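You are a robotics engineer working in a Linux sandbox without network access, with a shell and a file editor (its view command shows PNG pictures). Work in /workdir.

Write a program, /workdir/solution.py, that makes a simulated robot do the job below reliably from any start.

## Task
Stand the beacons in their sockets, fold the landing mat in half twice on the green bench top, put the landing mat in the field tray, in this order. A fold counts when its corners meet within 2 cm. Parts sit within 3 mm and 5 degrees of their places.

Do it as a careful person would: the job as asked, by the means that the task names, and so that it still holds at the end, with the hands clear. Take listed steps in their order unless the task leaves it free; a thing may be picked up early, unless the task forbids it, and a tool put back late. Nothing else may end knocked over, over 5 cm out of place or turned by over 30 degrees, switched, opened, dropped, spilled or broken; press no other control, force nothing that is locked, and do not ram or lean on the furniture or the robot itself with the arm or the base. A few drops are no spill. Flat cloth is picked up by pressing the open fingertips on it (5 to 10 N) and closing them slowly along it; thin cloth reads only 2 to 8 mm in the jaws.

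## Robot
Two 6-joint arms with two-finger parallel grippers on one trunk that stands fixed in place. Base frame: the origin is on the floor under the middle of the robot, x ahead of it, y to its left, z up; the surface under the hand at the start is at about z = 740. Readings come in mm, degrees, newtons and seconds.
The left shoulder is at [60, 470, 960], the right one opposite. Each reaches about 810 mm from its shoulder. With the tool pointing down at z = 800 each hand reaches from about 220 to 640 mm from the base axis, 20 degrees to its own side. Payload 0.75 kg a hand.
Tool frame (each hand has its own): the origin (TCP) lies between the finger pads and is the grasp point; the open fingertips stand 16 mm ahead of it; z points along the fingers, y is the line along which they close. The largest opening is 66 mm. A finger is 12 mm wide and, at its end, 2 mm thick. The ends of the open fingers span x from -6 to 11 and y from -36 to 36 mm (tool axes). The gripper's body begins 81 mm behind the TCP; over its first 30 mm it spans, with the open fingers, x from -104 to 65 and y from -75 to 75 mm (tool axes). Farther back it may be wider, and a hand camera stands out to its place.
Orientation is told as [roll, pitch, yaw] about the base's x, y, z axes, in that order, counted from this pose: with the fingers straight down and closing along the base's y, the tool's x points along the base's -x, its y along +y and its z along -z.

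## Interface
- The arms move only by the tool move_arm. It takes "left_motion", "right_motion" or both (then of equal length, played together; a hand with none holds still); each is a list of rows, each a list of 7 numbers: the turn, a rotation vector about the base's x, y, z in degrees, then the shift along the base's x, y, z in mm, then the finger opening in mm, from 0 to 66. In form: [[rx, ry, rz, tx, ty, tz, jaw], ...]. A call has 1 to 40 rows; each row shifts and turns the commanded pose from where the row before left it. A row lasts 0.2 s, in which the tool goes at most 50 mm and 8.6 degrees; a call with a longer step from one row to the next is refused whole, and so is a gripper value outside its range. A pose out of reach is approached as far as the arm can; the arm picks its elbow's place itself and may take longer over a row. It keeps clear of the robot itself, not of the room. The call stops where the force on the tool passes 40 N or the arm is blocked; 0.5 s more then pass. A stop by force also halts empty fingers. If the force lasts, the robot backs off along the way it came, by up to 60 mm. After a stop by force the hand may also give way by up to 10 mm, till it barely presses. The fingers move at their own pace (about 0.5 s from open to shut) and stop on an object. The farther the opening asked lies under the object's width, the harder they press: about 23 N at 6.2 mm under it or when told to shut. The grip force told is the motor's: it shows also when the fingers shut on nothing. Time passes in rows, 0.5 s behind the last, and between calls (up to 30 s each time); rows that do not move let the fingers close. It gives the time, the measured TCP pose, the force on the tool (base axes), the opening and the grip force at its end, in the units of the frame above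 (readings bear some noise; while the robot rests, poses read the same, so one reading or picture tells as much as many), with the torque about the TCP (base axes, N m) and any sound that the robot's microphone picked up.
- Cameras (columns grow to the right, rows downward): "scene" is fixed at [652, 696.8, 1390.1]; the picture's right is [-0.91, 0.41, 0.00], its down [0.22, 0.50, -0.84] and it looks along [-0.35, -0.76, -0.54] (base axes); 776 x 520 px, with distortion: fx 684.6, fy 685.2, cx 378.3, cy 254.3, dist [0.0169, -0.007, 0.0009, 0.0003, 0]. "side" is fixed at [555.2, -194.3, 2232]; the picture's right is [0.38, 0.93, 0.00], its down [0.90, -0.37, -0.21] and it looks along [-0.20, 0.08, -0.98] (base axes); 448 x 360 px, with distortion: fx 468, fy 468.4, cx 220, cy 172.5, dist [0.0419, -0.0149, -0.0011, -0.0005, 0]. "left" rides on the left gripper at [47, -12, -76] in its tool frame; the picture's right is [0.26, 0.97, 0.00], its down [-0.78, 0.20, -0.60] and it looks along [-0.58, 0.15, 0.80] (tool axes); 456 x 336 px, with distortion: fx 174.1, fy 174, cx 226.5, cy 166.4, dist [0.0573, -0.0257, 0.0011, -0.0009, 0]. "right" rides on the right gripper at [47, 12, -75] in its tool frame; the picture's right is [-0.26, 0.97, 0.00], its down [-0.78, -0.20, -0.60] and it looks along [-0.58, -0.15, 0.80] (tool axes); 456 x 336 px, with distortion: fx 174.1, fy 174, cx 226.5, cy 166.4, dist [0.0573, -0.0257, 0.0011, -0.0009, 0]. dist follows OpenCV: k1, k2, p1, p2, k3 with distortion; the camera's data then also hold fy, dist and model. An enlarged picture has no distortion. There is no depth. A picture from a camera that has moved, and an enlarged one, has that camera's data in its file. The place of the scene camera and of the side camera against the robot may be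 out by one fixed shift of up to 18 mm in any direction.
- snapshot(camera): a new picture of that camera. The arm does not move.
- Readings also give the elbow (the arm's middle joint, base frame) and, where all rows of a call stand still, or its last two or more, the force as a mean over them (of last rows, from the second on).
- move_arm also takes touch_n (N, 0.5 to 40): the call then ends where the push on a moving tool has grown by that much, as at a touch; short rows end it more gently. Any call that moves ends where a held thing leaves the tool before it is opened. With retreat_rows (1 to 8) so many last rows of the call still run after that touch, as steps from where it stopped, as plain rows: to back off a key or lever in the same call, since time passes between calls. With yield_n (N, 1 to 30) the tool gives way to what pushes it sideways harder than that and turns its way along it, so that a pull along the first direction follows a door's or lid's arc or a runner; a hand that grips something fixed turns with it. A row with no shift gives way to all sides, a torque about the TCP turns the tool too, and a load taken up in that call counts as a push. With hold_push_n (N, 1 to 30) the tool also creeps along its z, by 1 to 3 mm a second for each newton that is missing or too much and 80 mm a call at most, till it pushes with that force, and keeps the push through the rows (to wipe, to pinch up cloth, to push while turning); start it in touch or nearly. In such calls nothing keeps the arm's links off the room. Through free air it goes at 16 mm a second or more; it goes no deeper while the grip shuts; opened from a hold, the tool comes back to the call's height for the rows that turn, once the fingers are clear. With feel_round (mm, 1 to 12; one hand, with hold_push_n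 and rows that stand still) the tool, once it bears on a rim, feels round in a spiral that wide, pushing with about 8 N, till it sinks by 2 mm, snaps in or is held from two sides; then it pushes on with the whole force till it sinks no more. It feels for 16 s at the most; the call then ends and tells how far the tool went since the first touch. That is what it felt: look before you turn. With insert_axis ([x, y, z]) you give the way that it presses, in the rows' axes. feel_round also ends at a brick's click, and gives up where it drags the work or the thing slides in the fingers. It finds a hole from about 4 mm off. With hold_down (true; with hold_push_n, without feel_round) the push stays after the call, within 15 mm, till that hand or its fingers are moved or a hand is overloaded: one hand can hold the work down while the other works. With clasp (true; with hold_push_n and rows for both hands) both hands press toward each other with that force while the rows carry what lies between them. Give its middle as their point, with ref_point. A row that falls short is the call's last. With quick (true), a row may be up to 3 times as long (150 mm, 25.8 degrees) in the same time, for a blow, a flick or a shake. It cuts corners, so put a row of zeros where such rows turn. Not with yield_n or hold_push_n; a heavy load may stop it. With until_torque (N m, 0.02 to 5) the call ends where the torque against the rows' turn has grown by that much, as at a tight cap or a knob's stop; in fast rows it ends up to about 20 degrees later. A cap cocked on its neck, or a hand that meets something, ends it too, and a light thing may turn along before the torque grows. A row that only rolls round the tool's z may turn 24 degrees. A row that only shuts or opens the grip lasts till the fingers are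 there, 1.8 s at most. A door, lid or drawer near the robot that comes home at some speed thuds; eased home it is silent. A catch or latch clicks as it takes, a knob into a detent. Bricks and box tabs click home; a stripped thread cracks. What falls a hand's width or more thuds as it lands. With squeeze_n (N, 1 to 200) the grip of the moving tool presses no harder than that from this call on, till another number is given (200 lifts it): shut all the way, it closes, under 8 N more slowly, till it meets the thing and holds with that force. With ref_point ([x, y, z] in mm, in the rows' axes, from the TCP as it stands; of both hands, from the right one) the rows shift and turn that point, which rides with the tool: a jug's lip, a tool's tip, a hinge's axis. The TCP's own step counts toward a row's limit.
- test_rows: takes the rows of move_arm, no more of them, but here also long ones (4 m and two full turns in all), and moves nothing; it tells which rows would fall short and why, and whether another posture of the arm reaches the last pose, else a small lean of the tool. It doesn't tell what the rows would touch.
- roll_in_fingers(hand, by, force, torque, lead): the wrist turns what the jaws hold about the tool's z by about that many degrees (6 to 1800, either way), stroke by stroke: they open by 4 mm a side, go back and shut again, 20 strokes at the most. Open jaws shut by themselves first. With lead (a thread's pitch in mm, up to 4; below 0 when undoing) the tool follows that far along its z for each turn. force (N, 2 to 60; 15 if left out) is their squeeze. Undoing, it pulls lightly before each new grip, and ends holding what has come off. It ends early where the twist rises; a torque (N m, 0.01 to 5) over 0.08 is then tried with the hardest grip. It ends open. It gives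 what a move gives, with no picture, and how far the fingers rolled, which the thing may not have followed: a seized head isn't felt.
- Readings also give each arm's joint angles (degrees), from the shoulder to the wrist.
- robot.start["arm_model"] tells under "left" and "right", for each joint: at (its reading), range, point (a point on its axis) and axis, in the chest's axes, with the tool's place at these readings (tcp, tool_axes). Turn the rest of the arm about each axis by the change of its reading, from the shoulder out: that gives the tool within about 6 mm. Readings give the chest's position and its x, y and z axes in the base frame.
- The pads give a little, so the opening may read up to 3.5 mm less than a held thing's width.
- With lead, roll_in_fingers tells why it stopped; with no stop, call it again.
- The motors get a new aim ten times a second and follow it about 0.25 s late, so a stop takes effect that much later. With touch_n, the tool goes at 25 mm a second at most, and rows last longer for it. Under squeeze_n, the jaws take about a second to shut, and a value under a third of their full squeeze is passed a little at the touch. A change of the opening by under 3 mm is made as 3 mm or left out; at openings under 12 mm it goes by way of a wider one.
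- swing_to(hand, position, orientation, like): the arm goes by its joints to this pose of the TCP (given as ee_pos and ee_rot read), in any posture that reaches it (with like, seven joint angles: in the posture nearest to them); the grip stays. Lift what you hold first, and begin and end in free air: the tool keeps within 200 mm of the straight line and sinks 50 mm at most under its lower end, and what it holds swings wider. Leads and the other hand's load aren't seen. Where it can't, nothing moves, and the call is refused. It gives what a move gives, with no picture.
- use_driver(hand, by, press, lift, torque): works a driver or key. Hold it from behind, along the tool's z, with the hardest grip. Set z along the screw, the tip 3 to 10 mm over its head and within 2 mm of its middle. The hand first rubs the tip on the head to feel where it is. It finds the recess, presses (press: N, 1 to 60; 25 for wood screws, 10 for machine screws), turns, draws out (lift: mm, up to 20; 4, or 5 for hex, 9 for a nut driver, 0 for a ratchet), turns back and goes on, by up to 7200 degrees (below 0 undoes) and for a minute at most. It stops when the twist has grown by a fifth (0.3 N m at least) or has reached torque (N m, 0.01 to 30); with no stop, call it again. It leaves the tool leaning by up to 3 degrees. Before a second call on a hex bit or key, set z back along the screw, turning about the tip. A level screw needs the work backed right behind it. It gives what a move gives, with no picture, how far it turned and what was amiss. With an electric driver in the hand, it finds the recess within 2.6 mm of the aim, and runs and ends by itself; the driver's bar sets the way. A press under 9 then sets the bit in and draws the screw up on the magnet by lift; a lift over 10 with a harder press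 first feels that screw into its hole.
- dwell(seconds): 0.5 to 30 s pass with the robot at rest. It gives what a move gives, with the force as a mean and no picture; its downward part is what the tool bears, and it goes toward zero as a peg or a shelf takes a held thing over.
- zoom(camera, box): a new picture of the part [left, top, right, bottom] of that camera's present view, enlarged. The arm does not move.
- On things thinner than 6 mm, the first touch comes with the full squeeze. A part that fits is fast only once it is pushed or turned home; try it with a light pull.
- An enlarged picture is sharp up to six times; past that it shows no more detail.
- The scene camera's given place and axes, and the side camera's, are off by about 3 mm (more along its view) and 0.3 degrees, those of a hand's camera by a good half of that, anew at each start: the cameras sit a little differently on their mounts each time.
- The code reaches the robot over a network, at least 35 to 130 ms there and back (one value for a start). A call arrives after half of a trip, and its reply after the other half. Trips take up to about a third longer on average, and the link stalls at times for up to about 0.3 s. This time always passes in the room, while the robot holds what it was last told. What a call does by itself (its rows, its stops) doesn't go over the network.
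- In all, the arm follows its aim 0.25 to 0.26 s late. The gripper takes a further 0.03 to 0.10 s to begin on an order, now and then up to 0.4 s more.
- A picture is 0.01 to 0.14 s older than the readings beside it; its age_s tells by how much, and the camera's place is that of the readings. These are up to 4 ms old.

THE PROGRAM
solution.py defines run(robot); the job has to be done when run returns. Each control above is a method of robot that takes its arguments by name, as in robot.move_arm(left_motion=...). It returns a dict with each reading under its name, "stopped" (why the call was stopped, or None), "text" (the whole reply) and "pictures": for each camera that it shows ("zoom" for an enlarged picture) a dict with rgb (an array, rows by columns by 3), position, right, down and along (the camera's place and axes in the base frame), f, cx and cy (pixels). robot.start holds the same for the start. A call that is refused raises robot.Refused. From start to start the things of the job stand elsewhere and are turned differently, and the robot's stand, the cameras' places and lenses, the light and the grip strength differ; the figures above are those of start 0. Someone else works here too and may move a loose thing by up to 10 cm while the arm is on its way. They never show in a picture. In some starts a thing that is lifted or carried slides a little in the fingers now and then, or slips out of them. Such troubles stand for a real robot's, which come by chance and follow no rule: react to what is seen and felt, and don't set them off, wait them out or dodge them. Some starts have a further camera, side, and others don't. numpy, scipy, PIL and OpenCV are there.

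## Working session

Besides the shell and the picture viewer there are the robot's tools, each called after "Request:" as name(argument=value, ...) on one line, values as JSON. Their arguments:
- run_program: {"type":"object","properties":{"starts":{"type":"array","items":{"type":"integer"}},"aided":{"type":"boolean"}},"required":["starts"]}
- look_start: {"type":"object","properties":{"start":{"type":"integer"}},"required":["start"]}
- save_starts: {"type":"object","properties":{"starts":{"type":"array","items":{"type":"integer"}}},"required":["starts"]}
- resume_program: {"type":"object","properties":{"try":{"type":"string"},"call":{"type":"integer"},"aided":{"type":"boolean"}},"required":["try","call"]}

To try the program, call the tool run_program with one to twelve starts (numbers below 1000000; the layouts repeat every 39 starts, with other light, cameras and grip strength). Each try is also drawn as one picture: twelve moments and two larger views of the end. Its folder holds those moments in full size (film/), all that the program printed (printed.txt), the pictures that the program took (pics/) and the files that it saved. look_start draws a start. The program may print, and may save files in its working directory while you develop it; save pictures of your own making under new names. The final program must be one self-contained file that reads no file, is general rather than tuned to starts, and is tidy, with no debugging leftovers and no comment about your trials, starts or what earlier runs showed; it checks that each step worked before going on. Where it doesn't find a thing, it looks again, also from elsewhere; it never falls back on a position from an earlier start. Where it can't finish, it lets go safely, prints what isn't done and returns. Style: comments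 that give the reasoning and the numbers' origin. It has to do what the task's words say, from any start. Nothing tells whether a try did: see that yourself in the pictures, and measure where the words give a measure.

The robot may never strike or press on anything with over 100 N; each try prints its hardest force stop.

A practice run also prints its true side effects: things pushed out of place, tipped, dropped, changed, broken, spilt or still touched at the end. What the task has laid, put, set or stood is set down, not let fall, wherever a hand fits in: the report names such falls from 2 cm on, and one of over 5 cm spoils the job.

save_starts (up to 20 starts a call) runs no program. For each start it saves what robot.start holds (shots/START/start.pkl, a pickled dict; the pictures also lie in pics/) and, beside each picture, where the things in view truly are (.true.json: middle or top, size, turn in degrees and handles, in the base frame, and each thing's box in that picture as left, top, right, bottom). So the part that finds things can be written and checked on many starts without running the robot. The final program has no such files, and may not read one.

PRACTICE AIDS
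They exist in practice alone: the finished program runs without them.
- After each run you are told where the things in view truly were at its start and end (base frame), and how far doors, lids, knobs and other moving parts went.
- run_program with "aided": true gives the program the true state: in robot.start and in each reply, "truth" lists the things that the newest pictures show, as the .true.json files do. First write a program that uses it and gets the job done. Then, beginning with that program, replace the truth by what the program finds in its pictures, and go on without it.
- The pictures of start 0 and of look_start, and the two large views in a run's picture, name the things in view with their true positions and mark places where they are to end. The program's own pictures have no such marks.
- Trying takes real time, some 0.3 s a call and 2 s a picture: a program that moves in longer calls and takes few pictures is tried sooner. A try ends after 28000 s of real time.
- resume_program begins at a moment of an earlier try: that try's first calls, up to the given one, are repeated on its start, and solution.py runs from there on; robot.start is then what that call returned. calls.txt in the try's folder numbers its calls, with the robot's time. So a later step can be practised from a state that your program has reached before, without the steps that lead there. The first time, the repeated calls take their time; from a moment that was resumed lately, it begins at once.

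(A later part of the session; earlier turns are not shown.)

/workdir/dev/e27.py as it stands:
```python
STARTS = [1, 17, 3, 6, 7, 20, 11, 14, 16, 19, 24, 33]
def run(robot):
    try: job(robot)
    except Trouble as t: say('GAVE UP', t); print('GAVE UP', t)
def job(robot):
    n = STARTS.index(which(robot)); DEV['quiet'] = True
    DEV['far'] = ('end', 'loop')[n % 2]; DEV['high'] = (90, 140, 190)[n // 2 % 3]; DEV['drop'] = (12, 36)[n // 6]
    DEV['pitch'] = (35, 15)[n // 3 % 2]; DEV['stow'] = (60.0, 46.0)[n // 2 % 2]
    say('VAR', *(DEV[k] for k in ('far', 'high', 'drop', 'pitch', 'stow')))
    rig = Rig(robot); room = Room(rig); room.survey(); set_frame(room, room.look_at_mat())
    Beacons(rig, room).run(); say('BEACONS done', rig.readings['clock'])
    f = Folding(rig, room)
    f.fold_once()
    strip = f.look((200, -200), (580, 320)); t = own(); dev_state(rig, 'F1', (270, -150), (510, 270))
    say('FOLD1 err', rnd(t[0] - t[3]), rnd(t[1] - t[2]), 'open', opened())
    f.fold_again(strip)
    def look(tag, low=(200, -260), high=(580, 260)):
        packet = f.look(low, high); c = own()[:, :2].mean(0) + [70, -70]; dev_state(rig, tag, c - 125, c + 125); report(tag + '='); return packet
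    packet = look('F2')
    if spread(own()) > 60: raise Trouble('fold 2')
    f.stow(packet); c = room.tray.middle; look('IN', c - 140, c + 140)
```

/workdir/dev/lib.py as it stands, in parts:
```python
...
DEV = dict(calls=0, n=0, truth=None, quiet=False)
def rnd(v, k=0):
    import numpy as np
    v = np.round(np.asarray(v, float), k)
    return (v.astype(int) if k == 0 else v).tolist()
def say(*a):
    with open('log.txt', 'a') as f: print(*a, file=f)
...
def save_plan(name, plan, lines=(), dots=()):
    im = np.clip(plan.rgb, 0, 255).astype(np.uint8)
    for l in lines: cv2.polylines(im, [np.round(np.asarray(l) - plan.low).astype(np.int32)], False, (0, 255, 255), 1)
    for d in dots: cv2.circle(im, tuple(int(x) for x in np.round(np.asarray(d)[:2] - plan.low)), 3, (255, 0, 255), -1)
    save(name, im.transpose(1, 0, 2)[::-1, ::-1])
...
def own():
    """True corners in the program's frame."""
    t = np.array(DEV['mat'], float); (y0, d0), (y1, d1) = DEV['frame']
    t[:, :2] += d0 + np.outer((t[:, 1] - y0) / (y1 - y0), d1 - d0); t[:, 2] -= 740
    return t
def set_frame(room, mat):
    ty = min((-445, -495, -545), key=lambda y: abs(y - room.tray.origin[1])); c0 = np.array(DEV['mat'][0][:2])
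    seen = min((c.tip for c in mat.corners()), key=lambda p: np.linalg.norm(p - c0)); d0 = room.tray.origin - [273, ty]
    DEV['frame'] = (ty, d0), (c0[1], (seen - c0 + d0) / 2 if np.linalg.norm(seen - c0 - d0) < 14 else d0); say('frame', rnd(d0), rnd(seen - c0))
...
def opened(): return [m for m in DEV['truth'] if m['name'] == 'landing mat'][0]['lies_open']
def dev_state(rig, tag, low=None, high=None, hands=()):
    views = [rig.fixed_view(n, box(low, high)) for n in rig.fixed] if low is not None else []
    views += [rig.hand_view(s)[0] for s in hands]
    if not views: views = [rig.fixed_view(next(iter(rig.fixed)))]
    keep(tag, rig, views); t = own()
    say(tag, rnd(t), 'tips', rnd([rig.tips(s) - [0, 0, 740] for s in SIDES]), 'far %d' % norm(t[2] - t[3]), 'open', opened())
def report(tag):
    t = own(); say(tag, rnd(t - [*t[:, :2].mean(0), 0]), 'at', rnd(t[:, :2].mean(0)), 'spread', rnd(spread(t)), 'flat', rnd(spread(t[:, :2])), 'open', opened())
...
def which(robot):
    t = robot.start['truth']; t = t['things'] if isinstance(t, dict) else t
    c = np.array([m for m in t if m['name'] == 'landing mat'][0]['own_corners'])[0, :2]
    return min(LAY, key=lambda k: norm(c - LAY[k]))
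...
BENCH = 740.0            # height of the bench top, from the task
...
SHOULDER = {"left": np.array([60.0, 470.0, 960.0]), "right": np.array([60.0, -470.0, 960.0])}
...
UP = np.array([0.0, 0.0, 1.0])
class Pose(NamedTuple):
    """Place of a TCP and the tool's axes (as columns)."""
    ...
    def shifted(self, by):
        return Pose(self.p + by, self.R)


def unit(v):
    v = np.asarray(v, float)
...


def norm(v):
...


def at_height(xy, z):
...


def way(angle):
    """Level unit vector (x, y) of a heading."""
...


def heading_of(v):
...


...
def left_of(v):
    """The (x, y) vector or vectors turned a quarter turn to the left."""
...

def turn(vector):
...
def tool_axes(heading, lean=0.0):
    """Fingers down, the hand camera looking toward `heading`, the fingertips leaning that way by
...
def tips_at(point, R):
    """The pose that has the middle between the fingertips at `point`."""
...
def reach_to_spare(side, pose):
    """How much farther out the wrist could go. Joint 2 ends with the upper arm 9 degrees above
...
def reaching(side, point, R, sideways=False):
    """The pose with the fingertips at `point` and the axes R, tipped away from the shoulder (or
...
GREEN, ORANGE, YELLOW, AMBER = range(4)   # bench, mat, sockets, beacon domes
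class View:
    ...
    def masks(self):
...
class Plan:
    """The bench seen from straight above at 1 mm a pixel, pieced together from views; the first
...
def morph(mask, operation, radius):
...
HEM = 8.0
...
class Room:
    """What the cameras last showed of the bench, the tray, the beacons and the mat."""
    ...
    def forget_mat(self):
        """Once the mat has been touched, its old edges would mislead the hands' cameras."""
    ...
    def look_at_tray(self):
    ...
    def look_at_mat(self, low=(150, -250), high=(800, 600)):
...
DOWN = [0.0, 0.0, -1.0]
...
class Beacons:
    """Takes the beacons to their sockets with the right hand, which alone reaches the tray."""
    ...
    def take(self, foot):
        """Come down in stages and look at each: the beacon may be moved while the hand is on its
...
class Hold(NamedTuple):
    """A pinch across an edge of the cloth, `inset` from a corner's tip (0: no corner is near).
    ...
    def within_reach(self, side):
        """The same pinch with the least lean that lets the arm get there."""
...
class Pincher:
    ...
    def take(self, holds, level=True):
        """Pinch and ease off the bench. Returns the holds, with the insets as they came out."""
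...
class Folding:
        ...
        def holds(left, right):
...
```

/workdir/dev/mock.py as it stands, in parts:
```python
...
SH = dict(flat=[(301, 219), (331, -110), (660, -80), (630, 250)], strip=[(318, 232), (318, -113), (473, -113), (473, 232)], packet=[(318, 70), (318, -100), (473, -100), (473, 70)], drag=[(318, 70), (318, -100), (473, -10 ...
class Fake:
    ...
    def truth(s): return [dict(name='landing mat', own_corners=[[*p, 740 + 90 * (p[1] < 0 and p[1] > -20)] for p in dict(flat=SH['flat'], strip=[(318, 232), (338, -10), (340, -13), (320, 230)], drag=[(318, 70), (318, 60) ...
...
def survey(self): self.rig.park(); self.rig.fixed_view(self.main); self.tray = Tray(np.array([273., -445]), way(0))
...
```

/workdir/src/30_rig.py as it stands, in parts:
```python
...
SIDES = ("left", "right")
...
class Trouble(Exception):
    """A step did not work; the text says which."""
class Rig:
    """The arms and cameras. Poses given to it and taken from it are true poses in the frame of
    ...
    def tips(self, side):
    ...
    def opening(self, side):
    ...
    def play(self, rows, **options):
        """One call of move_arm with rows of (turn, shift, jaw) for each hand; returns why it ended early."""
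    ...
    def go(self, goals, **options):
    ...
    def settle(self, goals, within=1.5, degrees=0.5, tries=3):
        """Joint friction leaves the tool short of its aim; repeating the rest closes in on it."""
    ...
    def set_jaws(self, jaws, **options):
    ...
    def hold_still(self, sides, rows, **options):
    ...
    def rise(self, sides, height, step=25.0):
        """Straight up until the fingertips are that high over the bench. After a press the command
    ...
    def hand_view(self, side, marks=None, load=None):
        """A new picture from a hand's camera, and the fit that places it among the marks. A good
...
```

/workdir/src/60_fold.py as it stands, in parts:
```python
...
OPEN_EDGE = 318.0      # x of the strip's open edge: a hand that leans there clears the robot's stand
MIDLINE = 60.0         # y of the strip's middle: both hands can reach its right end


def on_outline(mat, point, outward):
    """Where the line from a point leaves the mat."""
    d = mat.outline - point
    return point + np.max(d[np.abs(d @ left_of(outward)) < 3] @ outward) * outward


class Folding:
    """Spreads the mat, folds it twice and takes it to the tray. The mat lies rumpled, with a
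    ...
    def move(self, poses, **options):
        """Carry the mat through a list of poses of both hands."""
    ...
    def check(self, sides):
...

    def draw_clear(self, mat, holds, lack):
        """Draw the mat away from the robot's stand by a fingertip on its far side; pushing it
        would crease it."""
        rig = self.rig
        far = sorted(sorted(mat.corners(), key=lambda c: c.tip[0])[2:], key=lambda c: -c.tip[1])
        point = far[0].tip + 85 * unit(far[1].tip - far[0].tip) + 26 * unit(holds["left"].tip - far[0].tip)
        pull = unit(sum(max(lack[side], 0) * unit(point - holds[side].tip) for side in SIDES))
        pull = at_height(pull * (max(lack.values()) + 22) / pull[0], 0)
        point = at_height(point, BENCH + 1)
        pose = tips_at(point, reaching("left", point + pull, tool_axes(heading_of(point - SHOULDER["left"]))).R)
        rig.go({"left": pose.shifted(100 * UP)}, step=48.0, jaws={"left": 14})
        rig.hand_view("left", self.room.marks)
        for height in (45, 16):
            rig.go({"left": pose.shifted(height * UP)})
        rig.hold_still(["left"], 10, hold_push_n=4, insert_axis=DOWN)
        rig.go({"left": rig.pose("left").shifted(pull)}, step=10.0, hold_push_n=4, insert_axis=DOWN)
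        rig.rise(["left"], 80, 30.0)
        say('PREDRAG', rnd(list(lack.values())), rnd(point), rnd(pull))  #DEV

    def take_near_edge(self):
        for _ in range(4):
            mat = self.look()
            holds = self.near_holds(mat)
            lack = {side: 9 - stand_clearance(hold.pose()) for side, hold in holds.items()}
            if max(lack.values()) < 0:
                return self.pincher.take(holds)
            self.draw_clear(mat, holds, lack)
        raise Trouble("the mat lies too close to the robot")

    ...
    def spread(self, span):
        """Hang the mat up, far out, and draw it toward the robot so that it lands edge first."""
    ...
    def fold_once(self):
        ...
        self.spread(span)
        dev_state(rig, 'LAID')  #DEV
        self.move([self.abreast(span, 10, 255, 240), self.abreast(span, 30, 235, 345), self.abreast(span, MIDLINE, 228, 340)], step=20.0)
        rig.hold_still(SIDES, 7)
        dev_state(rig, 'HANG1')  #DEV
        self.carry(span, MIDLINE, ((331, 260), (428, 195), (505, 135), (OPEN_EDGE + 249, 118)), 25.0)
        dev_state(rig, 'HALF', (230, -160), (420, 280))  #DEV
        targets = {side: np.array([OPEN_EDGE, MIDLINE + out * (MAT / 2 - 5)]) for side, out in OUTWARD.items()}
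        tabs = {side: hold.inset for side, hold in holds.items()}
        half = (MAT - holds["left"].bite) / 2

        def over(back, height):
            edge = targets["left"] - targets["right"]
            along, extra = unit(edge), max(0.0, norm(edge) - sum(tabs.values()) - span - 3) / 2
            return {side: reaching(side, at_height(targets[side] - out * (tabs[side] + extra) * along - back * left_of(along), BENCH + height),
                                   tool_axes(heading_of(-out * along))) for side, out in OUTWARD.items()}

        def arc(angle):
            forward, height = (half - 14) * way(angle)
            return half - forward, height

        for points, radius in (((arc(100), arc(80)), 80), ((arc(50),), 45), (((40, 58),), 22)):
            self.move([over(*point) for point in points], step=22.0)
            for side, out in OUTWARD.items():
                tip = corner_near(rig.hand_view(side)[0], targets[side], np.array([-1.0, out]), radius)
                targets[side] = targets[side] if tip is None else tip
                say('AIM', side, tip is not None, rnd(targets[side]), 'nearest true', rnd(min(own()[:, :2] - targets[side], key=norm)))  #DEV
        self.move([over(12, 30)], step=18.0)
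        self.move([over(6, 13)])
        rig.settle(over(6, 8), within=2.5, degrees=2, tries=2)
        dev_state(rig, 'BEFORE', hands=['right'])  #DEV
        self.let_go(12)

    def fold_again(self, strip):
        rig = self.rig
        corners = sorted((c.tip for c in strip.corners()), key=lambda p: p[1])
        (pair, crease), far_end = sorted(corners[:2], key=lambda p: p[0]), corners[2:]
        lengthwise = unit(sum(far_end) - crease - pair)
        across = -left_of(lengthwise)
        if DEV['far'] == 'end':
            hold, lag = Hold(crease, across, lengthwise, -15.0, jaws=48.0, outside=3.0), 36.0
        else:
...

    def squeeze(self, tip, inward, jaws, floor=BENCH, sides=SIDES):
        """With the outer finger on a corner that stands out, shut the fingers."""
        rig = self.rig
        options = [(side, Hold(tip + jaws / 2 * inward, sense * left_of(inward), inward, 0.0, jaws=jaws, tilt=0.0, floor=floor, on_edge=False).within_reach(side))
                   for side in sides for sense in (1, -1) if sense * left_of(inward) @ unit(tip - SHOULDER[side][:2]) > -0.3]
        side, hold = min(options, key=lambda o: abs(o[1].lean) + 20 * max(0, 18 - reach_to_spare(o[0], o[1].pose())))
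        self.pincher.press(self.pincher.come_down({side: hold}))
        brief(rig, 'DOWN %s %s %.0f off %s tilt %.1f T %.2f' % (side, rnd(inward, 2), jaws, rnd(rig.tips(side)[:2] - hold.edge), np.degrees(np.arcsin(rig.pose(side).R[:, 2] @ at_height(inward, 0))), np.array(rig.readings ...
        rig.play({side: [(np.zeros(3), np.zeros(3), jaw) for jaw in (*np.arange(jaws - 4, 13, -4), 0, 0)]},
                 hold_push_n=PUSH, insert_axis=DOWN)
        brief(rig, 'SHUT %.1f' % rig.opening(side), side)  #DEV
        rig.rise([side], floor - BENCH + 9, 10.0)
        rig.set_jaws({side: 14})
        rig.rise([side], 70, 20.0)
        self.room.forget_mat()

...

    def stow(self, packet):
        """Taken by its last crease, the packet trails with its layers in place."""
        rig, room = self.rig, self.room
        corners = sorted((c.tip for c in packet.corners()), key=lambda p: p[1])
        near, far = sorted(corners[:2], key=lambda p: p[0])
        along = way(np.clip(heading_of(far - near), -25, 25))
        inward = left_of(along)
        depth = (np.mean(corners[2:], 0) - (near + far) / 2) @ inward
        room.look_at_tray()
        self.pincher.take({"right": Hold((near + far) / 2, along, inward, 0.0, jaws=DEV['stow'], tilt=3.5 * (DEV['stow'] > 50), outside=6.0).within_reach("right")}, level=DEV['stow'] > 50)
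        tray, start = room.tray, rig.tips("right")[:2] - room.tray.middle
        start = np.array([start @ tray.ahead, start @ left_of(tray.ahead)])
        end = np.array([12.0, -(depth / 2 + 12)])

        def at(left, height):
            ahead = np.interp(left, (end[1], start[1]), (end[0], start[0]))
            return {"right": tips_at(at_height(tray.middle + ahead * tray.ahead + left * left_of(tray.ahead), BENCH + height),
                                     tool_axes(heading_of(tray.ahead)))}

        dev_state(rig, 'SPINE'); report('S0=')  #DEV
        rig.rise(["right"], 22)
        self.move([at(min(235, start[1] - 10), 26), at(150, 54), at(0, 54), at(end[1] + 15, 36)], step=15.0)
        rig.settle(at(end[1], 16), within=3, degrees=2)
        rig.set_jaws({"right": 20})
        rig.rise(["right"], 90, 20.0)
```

```bash
cd /workdir && cp src/60_fold.py dev/old_60_039.py && for s in 1 17 3 6 7 20 11 14 16 19 24 33; do echo "== $s"; grep -E "^(AIM|BEFORE|FOLD1|HALF)" runs/039_start$s/log.txt | cut -c1-190; done
```

```text
== 1
HALF [[564, 235, 128], [557, -121, 103], [305, -117, 0], [329, 209, 6]] tips [[559, 225, 122], [560, -105, 114]] far 326 open 0.68
AIM left True [334, 209] nearest true [4, 0]
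AIM right True [315, -115] nearest true [-2, -2]
AIM left True [342, 210] nearest true [4, -1]
AIM right True [302, -117] nearest true [0, -3]
AIM left True [349, 205] nearest true [2, -1]
AIM right True [288, -119] nearest true [2, -3]
BEFORE [[357, 198, 15], [287, -126, 2], [274, -120, 0], [352, 202, 1]] tips [[352, 189, 7], [294, -107, 6]] far 330 open 0.41
FOLD1 err [9, 3, 6] [17, -5, 0] open 0.43
== 17
HALF [[564, 237, 123], [562, -121, 107], [318, -119, 0], [328, 205, 0]] tips [[562, 226, 120], [560, -104, 115]] far 323 open 0.67
AIM left True [337, 210] nearest true [-4, -5]
AIM right True [321, -116] nearest true [3, -4]
AIM left True [335, 209] nearest true [-2, -5]
AIM right True [322, -118] nearest true [1, -2]
AIM left True [334, 209] nearest true [-1, -4]
AIM right True [320, -117] nearest true [2, -3]
BEFORE [[340, 204, 13], [322, -123, 1], [317, -119, 0], [334, 204, 0]] tips [[338, 197, 7], [324, -107, 6]] far 322 open 0.38
FOLD1 err [-4, 9, 3] [6, -5, 0] open 0.39
== 3
HALF [[561, 235, 126], [552, -118, 120], [319, -123, 3], [336, 218, 13]] tips [[560, 227, 123], [561, -107, 121]] far 341 open 0.65
AIM left True [341, 219] nearest true [-4, -2]
AIM right True [323, -124] nearest true [-3, 3]
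AIM left True [342, 219] nearest true [-4, -2]
AIM right True [318, -126] nearest true [-4, 6]
AIM left True [342, 218] nearest true [-3, -1]
AIM right True [316, -124] nearest true [-3, 4]
BEFORE [[349, 212, 11], [311, -120, 0], [306, -118, 0], [334, 209, 12]] tips [[346, 203, 7], [322, -112, 5]] far 328 open 0.41
FOLD1 err [11, 13, -8] [9, -5, -1] open 0.42
== 6
HALF [[563, 236, 129], [559, -110, 104], [383, -105, 0], [357, 189, 17]] tips [[560, 225, 121], [560, -101, 111]] far 295 open 0.53
AIM left True [363, 196] nearest true [3, -10]
AIM right True [367, -116] nearest true [19, -1]
AIM left True [366, 195] nearest true [4, -10]
AIM right True [362, -118] nearest true [17, -1]
AIM left True [369, 196] nearest true [2, -11]
AIM right True [362, -116] nearest true [17, -3]
BEFORE [[375, 190, 18], [363, -109, 8], [372, -124, 0], [374, 194, 10]] tips [[374, 181, 7], [367, -100, 8]] far 318 open 0.35
FOLD1 err [-9, 0, 9] [1, 19, 6] open 0.38
== 7
HALF [[563, 239, 121], [561, -117, 114], [302, -129, 0], [353, 210, 5]] tips [[561, 226, 119], [563, -103, 116]] far 342 open 0.69
AIM left True [351, 202] nearest true [6, 8]
AIM right True [306, -126] nearest true [0, -3]
AIM left True [353, 188] nearest true [16, 13]
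AIM right True [288, -128] nearest true [0, -3]
AIM left True [359, 186] nearest true [16, 11]
AIM right True [286, -128] nearest true [1, -3]
BEFORE [[363, 181, 10], [287, -128, 5], [284, -132, 0], [387, 175, 0]] tips [[359, 170, 8], [294, -114, 7]] far 323 open 0.39
FOLD1 err [-25, 16, 15] [6, 3, 1] open 0.41
== 20
HALF [[567, 233, 121], [544, -107, 97], [297, -118, 6], [307, 211, 3]] tips [[565, 223, 115], [559, -101, 114]] far 329 open 0.73
AIM left True [312, 213] nearest true [0, -2]
AIM right True [301, -121] nearest true [-1, 1]
AIM left True [315, 215] nearest true [-1, -4]
AIM right True [298, -118] nearest true [0, -1]
AIM left True [318, 218] nearest true [-3, -4]
AIM right True [297, -118] nearest true [0, -1]
BEFORE [[323, 211, 14], [287, -119, 0], [294, -119, 0], [313, 213, 0]] tips [[322, 203, 7], [302, -103, 5]] far 332 open 0.4
FOLD1 err [10, 2, 5] [-7, 1, 0] open 0.4
== 11
HALF [[560, 232, 123], [561, -119, 113], [298, -116, 0], [297, 212, 6]] tips [[559, 228, 119], [563, -104, 117]] far 327 open 0.75
AIM left True [304, 215] nearest true [-1, -5]
AIM right True [301, -117] nearest true [0, -1]
AIM left True [307, 217] nearest true [-3, -6]
AIM right True [295, -116] nearest true [2, -2]
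AIM left True [306, 215] nearest true [-1, -4]
AIM right True [296, -117] nearest true [0, -1]
BEFORE [[312, 209, 11], [298, -117, 5], [285, -117, 5], [306, 211, 2]] tips [[311, 202, 7], [301, -102, 6]] far 328 open 0.44
FOLD1 err [3, 10, 5] [12, -4, 0] open 0.45
== 14
HALF [[560, 233, 124], [556, -111, 107], [303, -127, 0], [306, 202, 7]] tips [[562, 224, 118], [564, -103, 113]] far 328 open 0.72
AIM left True [314, 205] nearest true [-3, -4]
AIM right True [313, -126] nearest true [-5, -2]
AIM left True [316, 206] nearest true [-4, -4]
AIM right True [311, -125] nearest true [-3, -3]
AIM left True [314, 203] nearest true [-2, -3]
AIM right True [310, -125] nearest true [-2, -3]
BEFORE [[316, 198, 12], [304, -121, 3], [306, -128, 0], [308, 204, 0]] tips [[318, 188, 7], [315, -110, 8]] far 331 open 0.39
FOLD1 err [-6, -5, 2] [-2, 9, 0] open 0.4
== 16
HALF [[560, 234, 118], [559, -110, 105], [311, -125, 1], [324, 179, 0]] tips [[561, 226, 118], [560, -102, 115]] far 304 open 0.69
AIM left True [337, 204] nearest true [-5, -25]
AIM right True [310, -120] nearest true [-3, -3]
AIM left True [344, 200] nearest true [-7, -21]
AIM right True [302, -121] nearest true [0, -6]
AIM left True [346, 198] nearest true [-7, -22]
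AIM right True [301, -124] nearest true [0, -4]
BEFORE [[351, 191, 7], [311, -121, 4], [288, -125, 0], [342, 177, 0]] tips [[350, 182, 8], [309, -110, 8]] far 306 open 0.42
FOLD1 err [5, 18, 16] [26, 4, 3] open 0.43
== 19
HALF [[563, 234, 122], [555, -111, 104], [305, -126, 0], [307, 213, 4]] tips [[561, 228, 118], [561, -104, 115]] far 338 open 0.72
AIM left True [316, 221] nearest true [-2, -5]
AIM right True [307, -125] nearest true [0, -1]
AIM left True [318, 223] nearest true [-3, -7]
AIM right True [305, -129] nearest true [0, 2]
AIM left True [321, 221] nearest true [-1, -4]
AIM right True [304, -129] nearest true [0, 2]
BEFORE [[327, 216, 11], [295, -124, 0], [304, -130, 0], [320, 217, 2]] tips [[325, 208, 7], [309, -116, 5]] far 347 open 0.4
FOLD1 err [0, -1, 8] [-14, 8, 0] open 0.4
== 24
HALF [[564, 235, 126], [558, -108, 105], [425, -134, 0], [335, 181, 7]] tips [[562, 226, 121], [562, -99, 118]] far 327 open 0.54
AIM left True [341, 188] nearest true [-2, -3]
AIM right True [383, -91] nearest true [48, -41]
AIM left True [342, 188] nearest true [-2, -3]
AIM right True [386, -93] nearest true [45, -40]
AIM left True [341, 188] nearest true [-1, -2]
AIM right True [391, -95] nearest true [39, 18]
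BEFORE [[348, 182, 16], [401, -82, 11], [440, -127, 6], [332, 183, 1]] tips [[350, 173, 9], [393, -74, 9]] far 328 open 0.35
FOLD1 err [10, 4, 6] [-34, 40, 8] open 0.36
== 33
HALF [[562, 233, 120], [552, -107, 97], [345, -149, 0], [317, 193, 5]] tips [[561, 223, 119], [562, -102, 115]] far 343 open 0.65
AIM left True [334, 196] nearest true [-7, -4]
AIM right False [318, -115] nearest true [29, -33]
AIM left True [333, 198] nearest true [-5, -5]
AIM right True [346, -145] nearest true [0, -3]
AIM left True [333, 198] nearest true [-4, -5]
AIM right True [346, -149] nearest true [0, -2]
BEFORE [[337, 192, 9], [353, -135, 1], [343, -152, 0], [331, 197, 1]] tips [[339, 185, 8], [351, -128, 8]] far 349 open 0.4
FOLD1 err [0, -2, 9] [11, 22, 1] open 0.41
```

```bash
cd /workdir && cat dev/mock.py; cat dev/kv.py; cat build.py
```

```text
"""Dry run of the cloth code on an ideal robot with drawn pictures: catches typos only."""
import sys, os, pickle, numpy as np
os.makedirs('/tmp/mock', exist_ok=True); os.chdir('/tmp/mock'); os.system('rm -f *')
exec(open('/workdir/solution.py').read())
st = pickle.load(open('/workdir/shots/1/start.pkl', 'rb'))
SH = dict(flat=[(301, 219), (331, -110), (660, -80), (630, 250)], strip=[(318, 232), (318, -113), (473, -113), (473, 232)], packet=[(318, 70), (318, -100), (473, -100), (473, 70)], drag=[(318, 70), (318, -100), (473, -100), (473, 70)])
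class Fake:
    class Refused(Exception): pass
    def __init__(s):
        s.start = dict(st); s.r = {k: v for k, v in st.items() if k != 'pictures'}; s.shape = 'flat'; s.start['truth'] = s.truth(); s.tq = 0
        s.cam = {}
        for h in SIDES:
            p, R = s.pose(h); c = st['pictures'][h]
            s.cam[h] = R.T @ (np.array(c['position']) - p), np.array([c[k] for k in ('right', 'down', 'along')]) @ R
    def truth(s): return [dict(name='landing mat', own_corners=[[*p, 740 + 90 * (p[1] < 0 and p[1] > -20)] for p in dict(flat=SH['flat'], strip=[(318, 232), (338, -10), (340, -13), (320, 230)], drag=[(318, 70), (318, 60), (320, 60), (320, 70)], packet=[(318, 70), (318, 60), (320, 60), (320, 70)])[s.shape]], top_z=750, lies_open=.5)]
    def pose(s, h): return np.array(s.r[h + '_ee_pos'], float), Rotation.from_euler('xyz', s.r[h + '_ee_rot'], degrees=True).as_matrix() @ FINGERS_DOWN
    def move_arm(s, left_motion=None, right_motion=None, **o):
        assert left_motion is None or right_motion is None or len(left_motion) == len(right_motion)
        for h, rows in zip(SIDES, (left_motion, right_motion)):
            if rows is None: continue
            assert 1 <= len(rows) <= 40; p, R = s.pose(h)
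            for r in rows:
                assert norm(r[:3]) <= 8.6 and norm(r[3:6]) <= 50 and 0 <= r[6] <= 66, r
                p = p + r[3:6]; R = turn(r[:3]) @ R
            if 'hold_push_n' in o: p[2] = 740 - 16 * R[2, 2]
            w = np.array(rows[0][:3]); s.r[h + '_torque'] = list(-0.4 * unit(w) * (R[:, 2] @ np.cross(unit(w), UP) < 0))
            s.r[h + '_ee_pos'] = list(p); s.r[h + '_ee_rot'] = list(Rotation.from_matrix(R @ FINGERS_DOWN).as_euler('xyz', degrees=True))
            s.r[h + '_opening'] = max(rows[-1][6], 1.7); s.r[h + '_finger_force'] = 16; n = len(rows)
        s.r['clock'] += 0.2 * n + 0.5
        if left_motion and right_motion and s.r['left_opening'] < 2:
            if s.shape == 'flat' and s.r['left_ee_pos'][2] > 1000: s.shape = 'strip'
            if s.shape == 'strip' and s.r['left_ee_pos'][1] < -120 and s.r['right_opening'] < 2: s.shape = 'drag'
        if s.shape == 'drag' and s.r['left_opening'] > 5: s.shape = 'packet'
        return dict(s.r, stopped=None, text='')
    def dwell(s, seconds): return dict(s.r, stopped=None, text='')
    def draw(s, c):
        v = View(c); w, h = v.size; u, t = np.meshgrid(np.arange(w * 1.), np.arange(h * 1.)); P = v.on_plane(np.c_[u.ravel(), t.ravel()])[:, :2]
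        q = np.array(SH[s.shape], float); d = np.min([(P - a) @ left_of(unit(b - a)) for a, b in zip(q, np.roll(q, -1, 0))], 0)
        im = np.where((d > 8)[:, None], [230, 105, 50], np.where((d > 0)[:, None], [60, 60, 62], [90, 125, 108]))
        return dict(c, rgb=im.reshape(h, w, 3).astype(np.uint8))
    def snapshot(s, camera):
        c = dict(st['pictures'][camera])
        if camera in SIDES:
            p, R = s.pose(camera); c['position'] = p + R @ s.cam[camera][0]; c['right'], c['down'], c['along'] = s.cam[camera][1] @ R.T
        return dict(pictures={camera: s.draw(c)}, truth=s.truth())
    def zoom(s, camera, box):
        c = dict(st['pictures'][camera]); k = c['rgb'].shape[1] / (box[2] - box[0]); c.update(f=c['f'] * k, fy=c['f'] * k, cx=(c['cx'] - box[0]) * k, cy=(c['cy'] - box[1]) * k, dist=[0] * 5)
        return dict(pictures={'zoom': s.draw(c)}, truth=s.truth())
def survey(self): self.rig.park(); self.rig.fixed_view(self.main); self.tray = Tray(np.array([273., -445]), way(0))
Room.survey = survey; Room.look_at_tray = lambda self: None; Beacons.run = lambda self: None; Beacons.check = lambda self: None
if 'STARTS' in globals():
    for n in map(int, sys.argv[1:] or [0]):
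        which = lambda robot: STARTS[n]; run(Fake())
else: run(Fake())
#!/usr/bin/env python3
"""kv.py ncols width view_index pkl... -> view/a.png (view_index may be a comma list; pN = plan of view N)"""
import sys, pickle, cv2, numpy as np, os
exec(open('/workdir/dev/lib.py').read())
def load(f):
    d = pickle.load(open(f, 'rb')); vs = []
    for w in d['views']:
        v = View.__new__(View); v.__dict__.update(w); vs.append(v)
    d['views'] = vs; return d
if __name__ == '__main__':
    nc, w, idx = int(sys.argv[1]), int(sys.argv[2]), sys.argv[3].split(','); ims = []
    for f in sys.argv[4:]:
        d = load(f)
        for i in idx:
            if i[0] == 'p':
                v = d['views'][int(i[1:])]; o = d['own'][:, :2]; c = (o.min(0) + o.max(0)) / 2; h = np.array([max(130, np.ptp(o[:, 0]) / 2 + 50), max(130, np.ptp(o[:, 1]) / 2 + 40)])
                if 'fold1' in f: c[0] += 70
                if 'fold2' in f or 'gath' in f or 'end' in f: c += [60, -60]
                P = Plan([v], c - h, c + h); im = np.clip(P.rgb, 0, 255).astype(np.uint8)
                for k, p in enumerate(o): cv2.circle(im, tuple(int(x) for x in p - P.low), 2, [(0, 0, 255), (0, 255, 255), (255, 0, 255), (255, 255, 0)][k], -1)
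                im = np.ascontiguousarray(im.transpose(1, 0, 2)[::-1, ::-1])
            else: im = d['views'][int(i)].rgb
            im = cv2.resize(im[..., ::-1], (w, int(im.shape[0] * w / im.shape[1])), interpolation=cv2.INTER_AREA if w < im.shape[1] else cv2.INTER_CUBIC)
            cv2.putText(im, f.split('/')[-2].split('start')[-1] + ' ' + os.path.basename(f)[:-4], (3, 14), 0, 0.45, (0, 255, 255), 1); ims.append(im)
    H = max(i.shape[0] for i in ims); ims = [np.pad(i, ((0, H - i.shape[0]), (0, 0), (0, 0))) for i in ims]
    while len(ims) % nc: ims.append(np.zeros_like(ims[0]))
    cv2.imwrite('/workdir/view/a.png', np.vstack([np.hstack(ims[r:r + nc]) for r in range(0, len(ims), nc)]))
#!/usr/bin/env python3
"""build.py [final] [extra files]: joins src/ into solution.py"""
import sys, glob, re
final = 'final' in sys.argv
extra = [a for a in sys.argv[1:] if a.endswith('.py')]
out = ''
for f in sorted(glob.glob('/workdir/src/*.py')):
    if final and '_dev' in f: continue
    out += open(f).read()
for f in extra: out += '\n\n' + open(f).read()
if final: out = ''.join(l for l in out.splitlines(True) if '#DEV' not in l)
dest = '/workdir/dev/lib.py' if 'lib' in sys.argv else '/workdir/solution.py'
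open(dest, 'w').write(out); compile(out, dest, 'exec'); print(dest, len(out.splitlines()), 'lines')
```

```bash
cd /workdir && python3 - <<'EOF'
s = open('src/60_fold.py').read()
a, b = s.index('    def draw_clear'), s.index('    def take_near_edge')
s = s[:a] + '''    def slide(self, side, point, by):
        """Draw the mat over the bench by a fingertip pressed on it."""
        rig = self.rig
        point, by = at_height(point, BENCH + 1), at_height(by, 0)
        farthest = max(point, point + by, key=lambda p: norm(p - SHOULDER[side]))
        pose = tips_at(point, reaching(side, farthest, tool_axes(heading_of(point + by / 2 - SHOULDER[side]))).R)
        rig.go({side: pose.shifted(100 * UP)}, step=48.0, jaws={side: 14})
        rig.hand_view(side, self.room.marks)
        for height in (45, 16):
            rig.go({side: pose.shifted(height * UP)})
        rig.hold_still([side], 10, hold_push_n=4, insert_axis=DOWN)
        start = rig.pose(side)
        rig.go({side: start.shifted(by)}, step=10.0, hold_push_n=4, insert_axis=DOWN)
        self.room.forget_mat()
        say('SLIDE', rnd(point), rnd(by), 'went', rnd(rig.pose(side).p - start.p), 'z', rnd(rig.tips(side)[2] - BENCH, 1))  #DEV
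        rig.rise([side], 80, 30.0)

    def draw_clear(self, mat, holds, lack):
        """Draw the mat away from the robot's stand by its far side; pushing would crease it."""
        far = sorted(sorted(mat.corners(), key=lambda c: c.tip[0])[2:], key=lambda c: -c.tip[1])
        point = far[0].tip + 85 * unit(far[1].tip - far[0].tip) + 26 * unit(holds["left"].tip - far[0].tip)
        pull = unit(sum(max(lack[side], 0) * unit(point - holds[side].tip) for side in SIDES))
        self.slide("left", point, pull * (max(lack.values()) + 22) / pull[0])

''' + s[b:]
s = s.replace('MIDLINE = 60.0         # y of the strip\'s middle: both hands can reach its right end', 'MIDLINE = 120.0        # y of the strip\'s middle: as far left as the right hand can lay it')
s = s.replace('tabs = {side: hold.inset for side, hold in holds.items()}', 'tabs = {side: hold.inset + 3 * (side == "left") for side, hold in holds.items()}')
s = s.replace('''(((40, 58),), 22)):''', '''(((40, 58),), 22), (((22, 32),), 22), (((15, 18),), 16)):''')
s = s.replace('''rnd(min(own()[:, :2] - targets[side], key=norm)))  #DEV''', '''rnd(own()[3 if out > 0 else 2, :2] - targets[side]), 'upper', rnd(own()[0 if out > 0 else 1] - [*rig.tips(side)[:2], 0]))  #DEV
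            if points[0][1] < 40: dev_state(rig, 'AIM%d' % points[0][1], hands=SIDES)  #DEV''')
s = s.replace('''        self.move([over(12, 30)], step=18.0)
        self.move([over(6, 13)])
        rig.settle(over(6, 8), within=2.5, degrees=2, tries=2)
        dev_state(rig, 'BEFORE', hands=['right'])  #DEV
''', '''        self.move([over(5, 10)])
        rig.settle(over(4, 8), within=2.5, degrees=2, tries=2)
        dev_state(rig, 'BEFORE', hands=SIDES)  #DEV
''')
a, b = s.index('    def fold_again'), s.index('    def squeeze')
s = s[:a] + '''    def bench_edge(self):
        """The y of the bench's left edge, from the left hand's camera."""
        rig = self.rig
        rig.go({"left": Pose(np.array([330.0, 420.0, 960.0]), tool_axes(0, -12))}, step=48.0)
        view = rig.hand_view("left", self.room.marks)[0]
        plan = Plan([view], (300, 200), (560, 760))
        green = morph(plan.masks[GREEN], cv2.MORPH_OPEN, 5)
        _, labels, stats, _ = cv2.connectedComponentsWithStats(green.astype(np.uint8))
        bench = labels == 1 + stats[1:, cv2.CC_STAT_AREA].argmax()
        ends = len(bench) - bench[::-1].argmax(0)
        save_plan('benchedge', plan)  #DEV
        return plan.low[1] + np.median(ends[bench.any(0)])

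    def take_overhang(self, point):
        """Take the strip's overhanging end by its faces: the outer finger dips under it."""
        rig = self.rig
        R = turn([-DEV['dip'], 0, 0]) @ tool_axes(0)

        def at(point, back):
            return tips_at(at_height(point, BENCH) + (DEV['tab'] - back) * R[:, 2] - (DIP_JAWS / 2 - 9) * R[:, 1], R)

        rig.go({"left": at(point, 100)}, step=48.0, jaws={"left": DIP_JAWS}, squeeze_n=20)
        for back in (100, 62, 38):
            rig.go({"left": at(point, back)})
            plan = Plan([rig.hand_view("left", self.room.marks if back == 100 else None)[0]], point - 110, point + 110)
            orange = np.argwhere(morph(plan.masks[ORANGE], cv2.MORPH_OPEN, 1))[:, ::-1] + plan.low
            end = orange[orange[:, 1] > orange[np.abs(orange[:, 0] - point[0]) < 20, 1].max() - 30]
            x = np.percentile(end[:, 0], 0.5) - HEM + DEV['offset'] if back == 100 else point[0]
            point = np.array([x, end[np.abs(end[:, 0] - x) < 8, 1].max() + HEM])
            save_plan('over', plan, [], [point]); say('  overhang d%d' % DEV['n'], rnd(point), 'true pair', rnd(own()[[0, 3]] - [*point, 0]))  #DEV
        rig.go({"left": at(point, 16)}, step=12.0)
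        rig.go({"left": at(point, 0)}, step=8.0)
        rig.settle({"left": at(point, 0)}, within=3, degrees=3, tries=2)
        dev_state(rig, 'ASTRIDE', hands=['left']); say('  off (tool)', rnd((rig.pose('left').p - at(point, 0).p) @ R, 1))  #DEV
        rig.play({"left": [(np.zeros(3), np.array([0, 1.0, 0.5]) * (jaw > 0), jaw) for jaw in (46, 38, 30, 22, 14, 0, 0)]})
        if rig.readings["left_finger_force"] < 12:
            rig.play({"left": [(np.zeros(3), np.zeros(3), jaw) for jaw in (3.5, 0.0)]})
        dev_state(rig, 'GRASPED', hands=['left']); say('  jaws', rig.opening('left'), 'rel', rnd(own()[[0, 3]] + [0, 0, 740] - rig.tips('left')))  #DEV
        self.check(["left"])

    def fold_again(self, strip):
        rig = self.rig
        corners = sorted((c.tip for c in strip.corners()), key=lambda p: -p[1])
        pair, crease = sorted(corners[:2], key=lambda p: p[0])
        edge = self.bench_edge()
        say('EDGE', rnd(edge), 'true', rnd(DEV['frame'][0][0] + 975 + DEV['frame'][0][1][1]))  #DEV
        lengthwise = unit(pair + crease - sum(corners[2:]))
        press = (pair + crease) / 2 - 55 * lengthwise
        self.slide("left", press, [np.clip(385 - press[0], -30, 30), edge + DEV['over'] - 55 - press[1]])
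        dev_state(rig, 'OVERHANG', (250, edge - 370), (520, edge + 60)); say('  over', rnd(own()[[0, 3], 1] - edge), 'errs', rnd([own()[0] - own()[3], own()[1] - own()[2]]))  #DEV
        self.take_overhang(np.array([385 - norm(crease - pair) / 2 + DEV['offset'], edge + DEV['over']]))
        start, offset = rig.tips("left")[:2], rig.tips("left")[0] - own()[[0, 3], 0].mean()
        target = own()[[1, 2], :2].mean(0)
        lengthwise = unit(own()[[0, 3], :2].mean(0) - target)
        radius = ((start - target) @ lengthwise - DEV['tab']) / 2

        def over(back, height, tilt):
            point = at_height(target - offset * left_of(lengthwise) + (DEV['tab'] + back) * lengthwise, BENCH + height)
            poses = [tips_at(point, turn(-(tilt + less) * at_height(-left_of(lengthwise), 0)) @ tool_axes(heading_of(-left_of(lengthwise)))) for less in range(0, 41, 4)]
            return {"left": next((pose for pose in poses if reach_to_spare("left", pose) > 15), poses[-1])}

        def arc(angle):
            forward, height = (radius - DEV['slack']) * way(angle)
            return over(radius + forward, height, np.clip(90 - angle, -40, 40))

        self.move([arc(20), arc(45), arc(70), arc(90)], step=18.0)
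        dev_state(rig, 'ARC90', (250, edge - 370), (520, edge - 50), hands=['left']); say('  rel', rnd(own()[[0, 3]] + [0, 0, 740] - rig.tips('left')))  #DEV
        target = own()[[1, 2], :2].mean(0)
        self.move([arc(112), arc(135)], step=18.0)
        dev_state(rig, 'ARC135', hands=['left']); say('  rel', rnd(own()[[0, 3]] + [0, 0, 740] - rig.tips('left')))  #DEV
        for back, height in ((28, 62), (12, 32)):
            target = own()[[1, 2], :2].mean(0)
            self.move([over(back, height, -40)], step=15.0)
            dev_state(rig, 'H%d' % height, hands=['left']); say('  rel', rnd(own()[[0, 3]] + [0, 0, 740] - rig.tips('left')))  #DEV
        target = own()[[1, 2], :2].mean(0)
        self.move([over(2, 15, -40)])
        rig.settle(over(0, 12, -40), within=2.5, degrees=3, tries=2)
        dev_state(rig, 'PLACED', target - [60, 60], target + [200, 220], hands=['left']); say('  rel', rnd(own() + [0, 0, 740] - rig.tips('left')), 'offset', rnd(offset))  #DEV
        rig.set_jaws({"left": 14})
        rig.go({"left": rig.pose("left").shifted(-45 * rig.pose("left").R[:, 2])}, step=12.0)
        dev_state(rig, 'RELEASED', hands=['left'])  #DEV
        rig.rise(["left"], 90, 20.0)

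''' + s[b:]
a = s.index('    def stow')
s = s[:a] + '''    def hand_over(self, packet):
        """Slide the packet to where the right hand reaches it."""
        press = packet.middle - [0, 30]
        self.slide("left", press, [385, -50] - press)

    def stow(self, packet):
        """Taken by a closed side, the packet trails with its layers in place."""
        rig, room = self.rig, self.room
        corners = sorted((c.tip for c in packet.corners()), key=lambda p: -p[0] if DEV['side'] == 'far' else p[1])
        middle = np.mean(corners[:2], 0)
        inward = left_of(unit(corners[0] - corners[1]))
        inward *= np.sign(inward @ (packet.middle - middle))
        depth = (np.mean(corners[2:], 0) - middle) @ inward
        room.look_at_tray()
        level = DEV['stow'] > 40
        self.pincher.take({"right": Hold(middle, -left_of(inward), inward, 0.0, jaws=DEV['stow'], tilt=3.5 * level, outside=6.0).within_reach("right")}, level=level)
        dev_state(rig, 'TAKEN', hands=['right']); report('S0=')  #DEV
        tray, start = room.tray, rig.tips("right")[:2] - room.tray.middle
        start = np.array([start @ tray.ahead, start @ left_of(tray.ahead)])
        end = np.array([12.0, -(depth / 2 + 12)])
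        lefts = np.linspace(start[1], end[1], 30)[1:]
        trailer, poses = rig.tips("right")[:2] + 0.7 * depth * inward, []
        for left in lefts:
            point = tray.middle + np.interp(left, (150, start[1]), (end[0], start[0])) * tray.ahead + left * left_of(tray.ahead)
            trailer = point + 0.7 * depth * unit(trailer - point)
            height = np.interp(left, (end[1], end[1] + 15, 0, 150, 235), (26, 36, 54, 54, 22))
            poses.append({"right": reaching("right", at_height(point, BENCH + height), tool_axes(heading_of(trailer - point) - 90))})
        k = int((lefts > 190).sum())
        self.move(poses[:k], step=20.0)
        dev_state(rig, 'RIM', (300, tray.middle[1] + 120), (560, tray.middle[1] + 400)); report('S1=')  #DEV
        self.move(poses[k:], step=20.0)
        rig.settle({"right": poses[-1]["right"].shifted(-10 * UP)}, within=3, degrees=2)
        dev_state(rig, 'THERE'); report('S2=')  #DEV
        rig.set_jaws({"right": 20})
        rig.rise(["right"], 90, 20.0)
'''
s = s.replace('''

def on_outline(mat, point, outward):
    """Where the line from a point leaves the mat."""
    d = mat.outline - point
    return point + np.max(d[np.abs(d @ left_of(outward)) < 3] @ outward) * outward
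''', 'DIP_JAWS = 54.0\n')
open('src/60_fold.py', 'w').write(s)
open('dev/e28.py', 'w').write('''STARTS = [1, 17, 3, 6, 7, 20, 11, 14, 16, 19, 24, 33]
def run(robot):
    try: job(robot)
    except Trouble as t: say('GAVE UP', t); print('GAVE UP', t)
def job(robot):
    n = STARTS.index(which(robot)); DEV['quiet'] = True
    DEV['offset'] = (38, 58, 76)[n % 3]; DEV['tab'], DEV['over'] = ((15, 28), (23, 33))[n // 3 % 2]; DEV['dip'] = 40; DEV['slack'] = (8, 22)[n // 6]
    DEV['side'], DEV['stow'] = (('far', 36.0), ('far', 50.0), ('open', 64.0), ('far', 36.0))[n % 4]
    say('VAR', *(DEV[k] for k in ('offset', 'tab', 'slack', 'side', 'stow')))
    rig = Rig(robot); room = Room(rig); room.survey(); set_frame(room, room.look_at_mat())
    Beacons(rig, room).run(); say('BEACONS done', rig.readings['clock'])
    f = Folding(rig, room)
    f.fold_once()
    strip = f.look((200, -150), (580, 380)); t = own(); dev_state(rig, 'F1', (270, -90), (510, 330))
    say('FOLD1 err', rnd(t[0] - t[3]), rnd(t[1] - t[2]), 'open', opened())
    f.fold_again(strip)
    def look(tag, low=(200, -200), high=(580, 450)):
        packet = f.look(low, high); c = packet.middle; dev_state(rig, tag, c - 125, c + 125); report(tag + '='); return packet
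    packet = look('F2')
    if spread(own()) > 70: raise Trouble('fold 2')
    f.hand_over(packet); packet = look('MOVED', (200, -200), (580, 200))
    f.stow(packet); c = room.tray.middle; look('IN', c - 140, c + 140)
''')
m = open('dev/mock.py').read()
m = m.replace("strip=[(318, 232), (318, -113), (473, -113), (473, 232)], packet=[(318, 70), (318, -100), (473, -100), (473, 70)], drag=[(318, 70), (318, -100), (473, -100), (473, 70)])",
 "strip=[(318, 292), (318, -53), (473, -53), (473, 292)], drag=[(308, 558), (308, 213), (463, 213), (463, 558)], packet=[(308, 385), (308, 213), (463, 213), (463, 385)], moved=[(308, 66), (308, -106), (463, -106), (463, 66)])")
a, b = m.index("    def truth(s)"), m.index("    def pose(s, h)")
m = m[:a] + """    def truth(s):
        q = SH[s.shape]; q = q if s.shape == 'flat' else [q[0], q[1], q[1], q[0]] if s.shape in ('strip', 'drag') else [q[1]] * 4
        return [dict(name='landing mat', own_corners=[[*p, 740] for p in q], top_z=750, lies_open=.5)]
""" + m[b:]
a, b = m.index("            if s.shape == 'strip' and s.r['left_ee_pos'][1] < -120"), m.index("        return dict(s.r, stopped=None, text='')\n    def dwell")
m = m[:a] + """        y = s.r['left_ee_pos'][1]
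        if s.shape == 'strip' and 'hold_push_n' in o and y > 400: s.shape = 'drag'
        if s.shape == 'drag' and s.r['left_opening'] < 2 and y < 260: s.shape = 'packet'
        if s.shape == 'packet' and 'hold_push_n' in o and y < 0: s.shape = 'moved'
""" + m[b:]
m = m.replace("[60, 60, 62], [90, 125, 108]))", "[60, 60, 62], np.where((P[:, 1] < 530)[:, None], [90, 125, 108], [120, 110, 100])))")
open('dev/mock.py', 'w').write(m)
EOF
./build.py dev/e28.py && python3 dev/mock.py 0 2 && grep -vE "^ [0-9]+ t=" /tmp/mock/log.txt | tail -70 | cut -c1-200
```

```text
/workdir/solution.py 1731 linesTraceback (most recent call last):
  File "/workdir/dev/mock.py", line 57, in <module>
    which = lambda robot: STARTS[n]; run(Fake())
                                     ~~~^^^^^^^^
  File "<string>", line 1712, in run
  File "<string>", line 1725, in job
  File "<string>", line 1622, in fold_again
  File "<string>", line 1598, in take_overhang
    return umr_maximum(a, axis, None, out, keepdims, initial, where)
ValueError: zero-size array to reduction operation maximum which has no identity
```

```bash
cd /workdir && tail -22 /tmp/mock/log.txt | cut -c1-200
```

```text
 58 t=49 l [325.5,276.2,766.0] [0.0,-0.0,-88.3] F[0,1,0] o12.0 g16 | r [334.6,-36.9,766.0] [-0.0,0.0,91.7] F[0,0,0] o12.0 g16   
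 59 t=50 l [325.5,276.2,846.0] [0.0,-0.0,-88.3] F[0,1,0] o12.0 g16 | r [334.6,-36.9,846.0] [-0.0,0.0,91.7] F[0,0,0] o12.0 g16   
 60 t=54 l [235.0,625.0,1050.0] [-0.0,-0.1,-0.0] F[0,1,0] o12.0 g16 | r [235.0,-625.0,1050.0] [0.2,-0.0,0.0] F[0,0,0] o12.0 g16   
mat [[473, -52], [473, 289], [319, 290], [319, -52]] area 0.41 True
F1 [[319, 291, 0], [318, -54, 0], [318, -54, 0], [319, 291, 0]] tips [[235, 625, 294], [235, -625, 294]] far 344 open 0.5
FOLD1 err [0, 0, 0] [0, 0, 0] open 0.5
 65 t=56 l [330.0,420.0,960.0] [0.0,12.0,0.0] F[0,1,0] o12.0 g16   
  fit d22 left [-0.1,0.1,0.1] [0,0,0] sd[0.7,0.9,0.6,3,3,3] 50/51
EDGE 393 true 530
 67 t=58 l [396.0,234.5,857.0] [0.0,-0.0,-27.2] F[0,1,0] o14.0 g16   
  fit d24 left [-0.0,0.0,-0.0] [0,0,0] sd[0.7,1.1,0.5,2,2,3] 50/51
 69 t=59 l [396.0,234.5,802.0] [-0.0,0.0,-27.2] F[0,1,0] o14.0 g16   
 70 t=59 l [396.0,234.5,773.0] [-0.0,0.0,-27.2] F[0,1,0] o14.0 g16   
 71 t=62 l [396.0,234.5,756.2] [-0.0,0.0,-27.2] F[0,1,0] o14.0 g16 hold_push_n  
 72 t=65 l [385.0,366.0,756.2] [-0.0,0.0,-27.2] F[0,1,0] o14.0 g16 hold_push_n  
SLIDE [396, 234, 741] [-11, 132, 0] went [-11, 132, 0] z 0.2
 73 t=66 l [385.0,366.0,836.0] [-0.0,0.0,-27.2] F[0,1,0] o14.0 g16   
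OVERHANG [[319, 291, 0], [318, -54, 0], [318, -54, 0], [319, 291, 0]] tips [[385, 366, 80], [235, -625, 294]] far 344 open 0.5
  over [-102, -102] errs [[0, 0, 0], [0, 0, 0]]
 76 t=68 l [346.0,472.1,828.9] [-40.0,0.0,-0.0] F[0,1,0] o54.0 g16 squeeze_n  
 77 t=69 l [346.0,472.1,828.9] [-40.0,0.0,0.0] F[0,1,0] o54.0 g16   
  fit d25 left_BAD [0.0,0.0,0.0] [0,0,0] sd[1.5,1.5,1.5,4,4,4] 0/51
```

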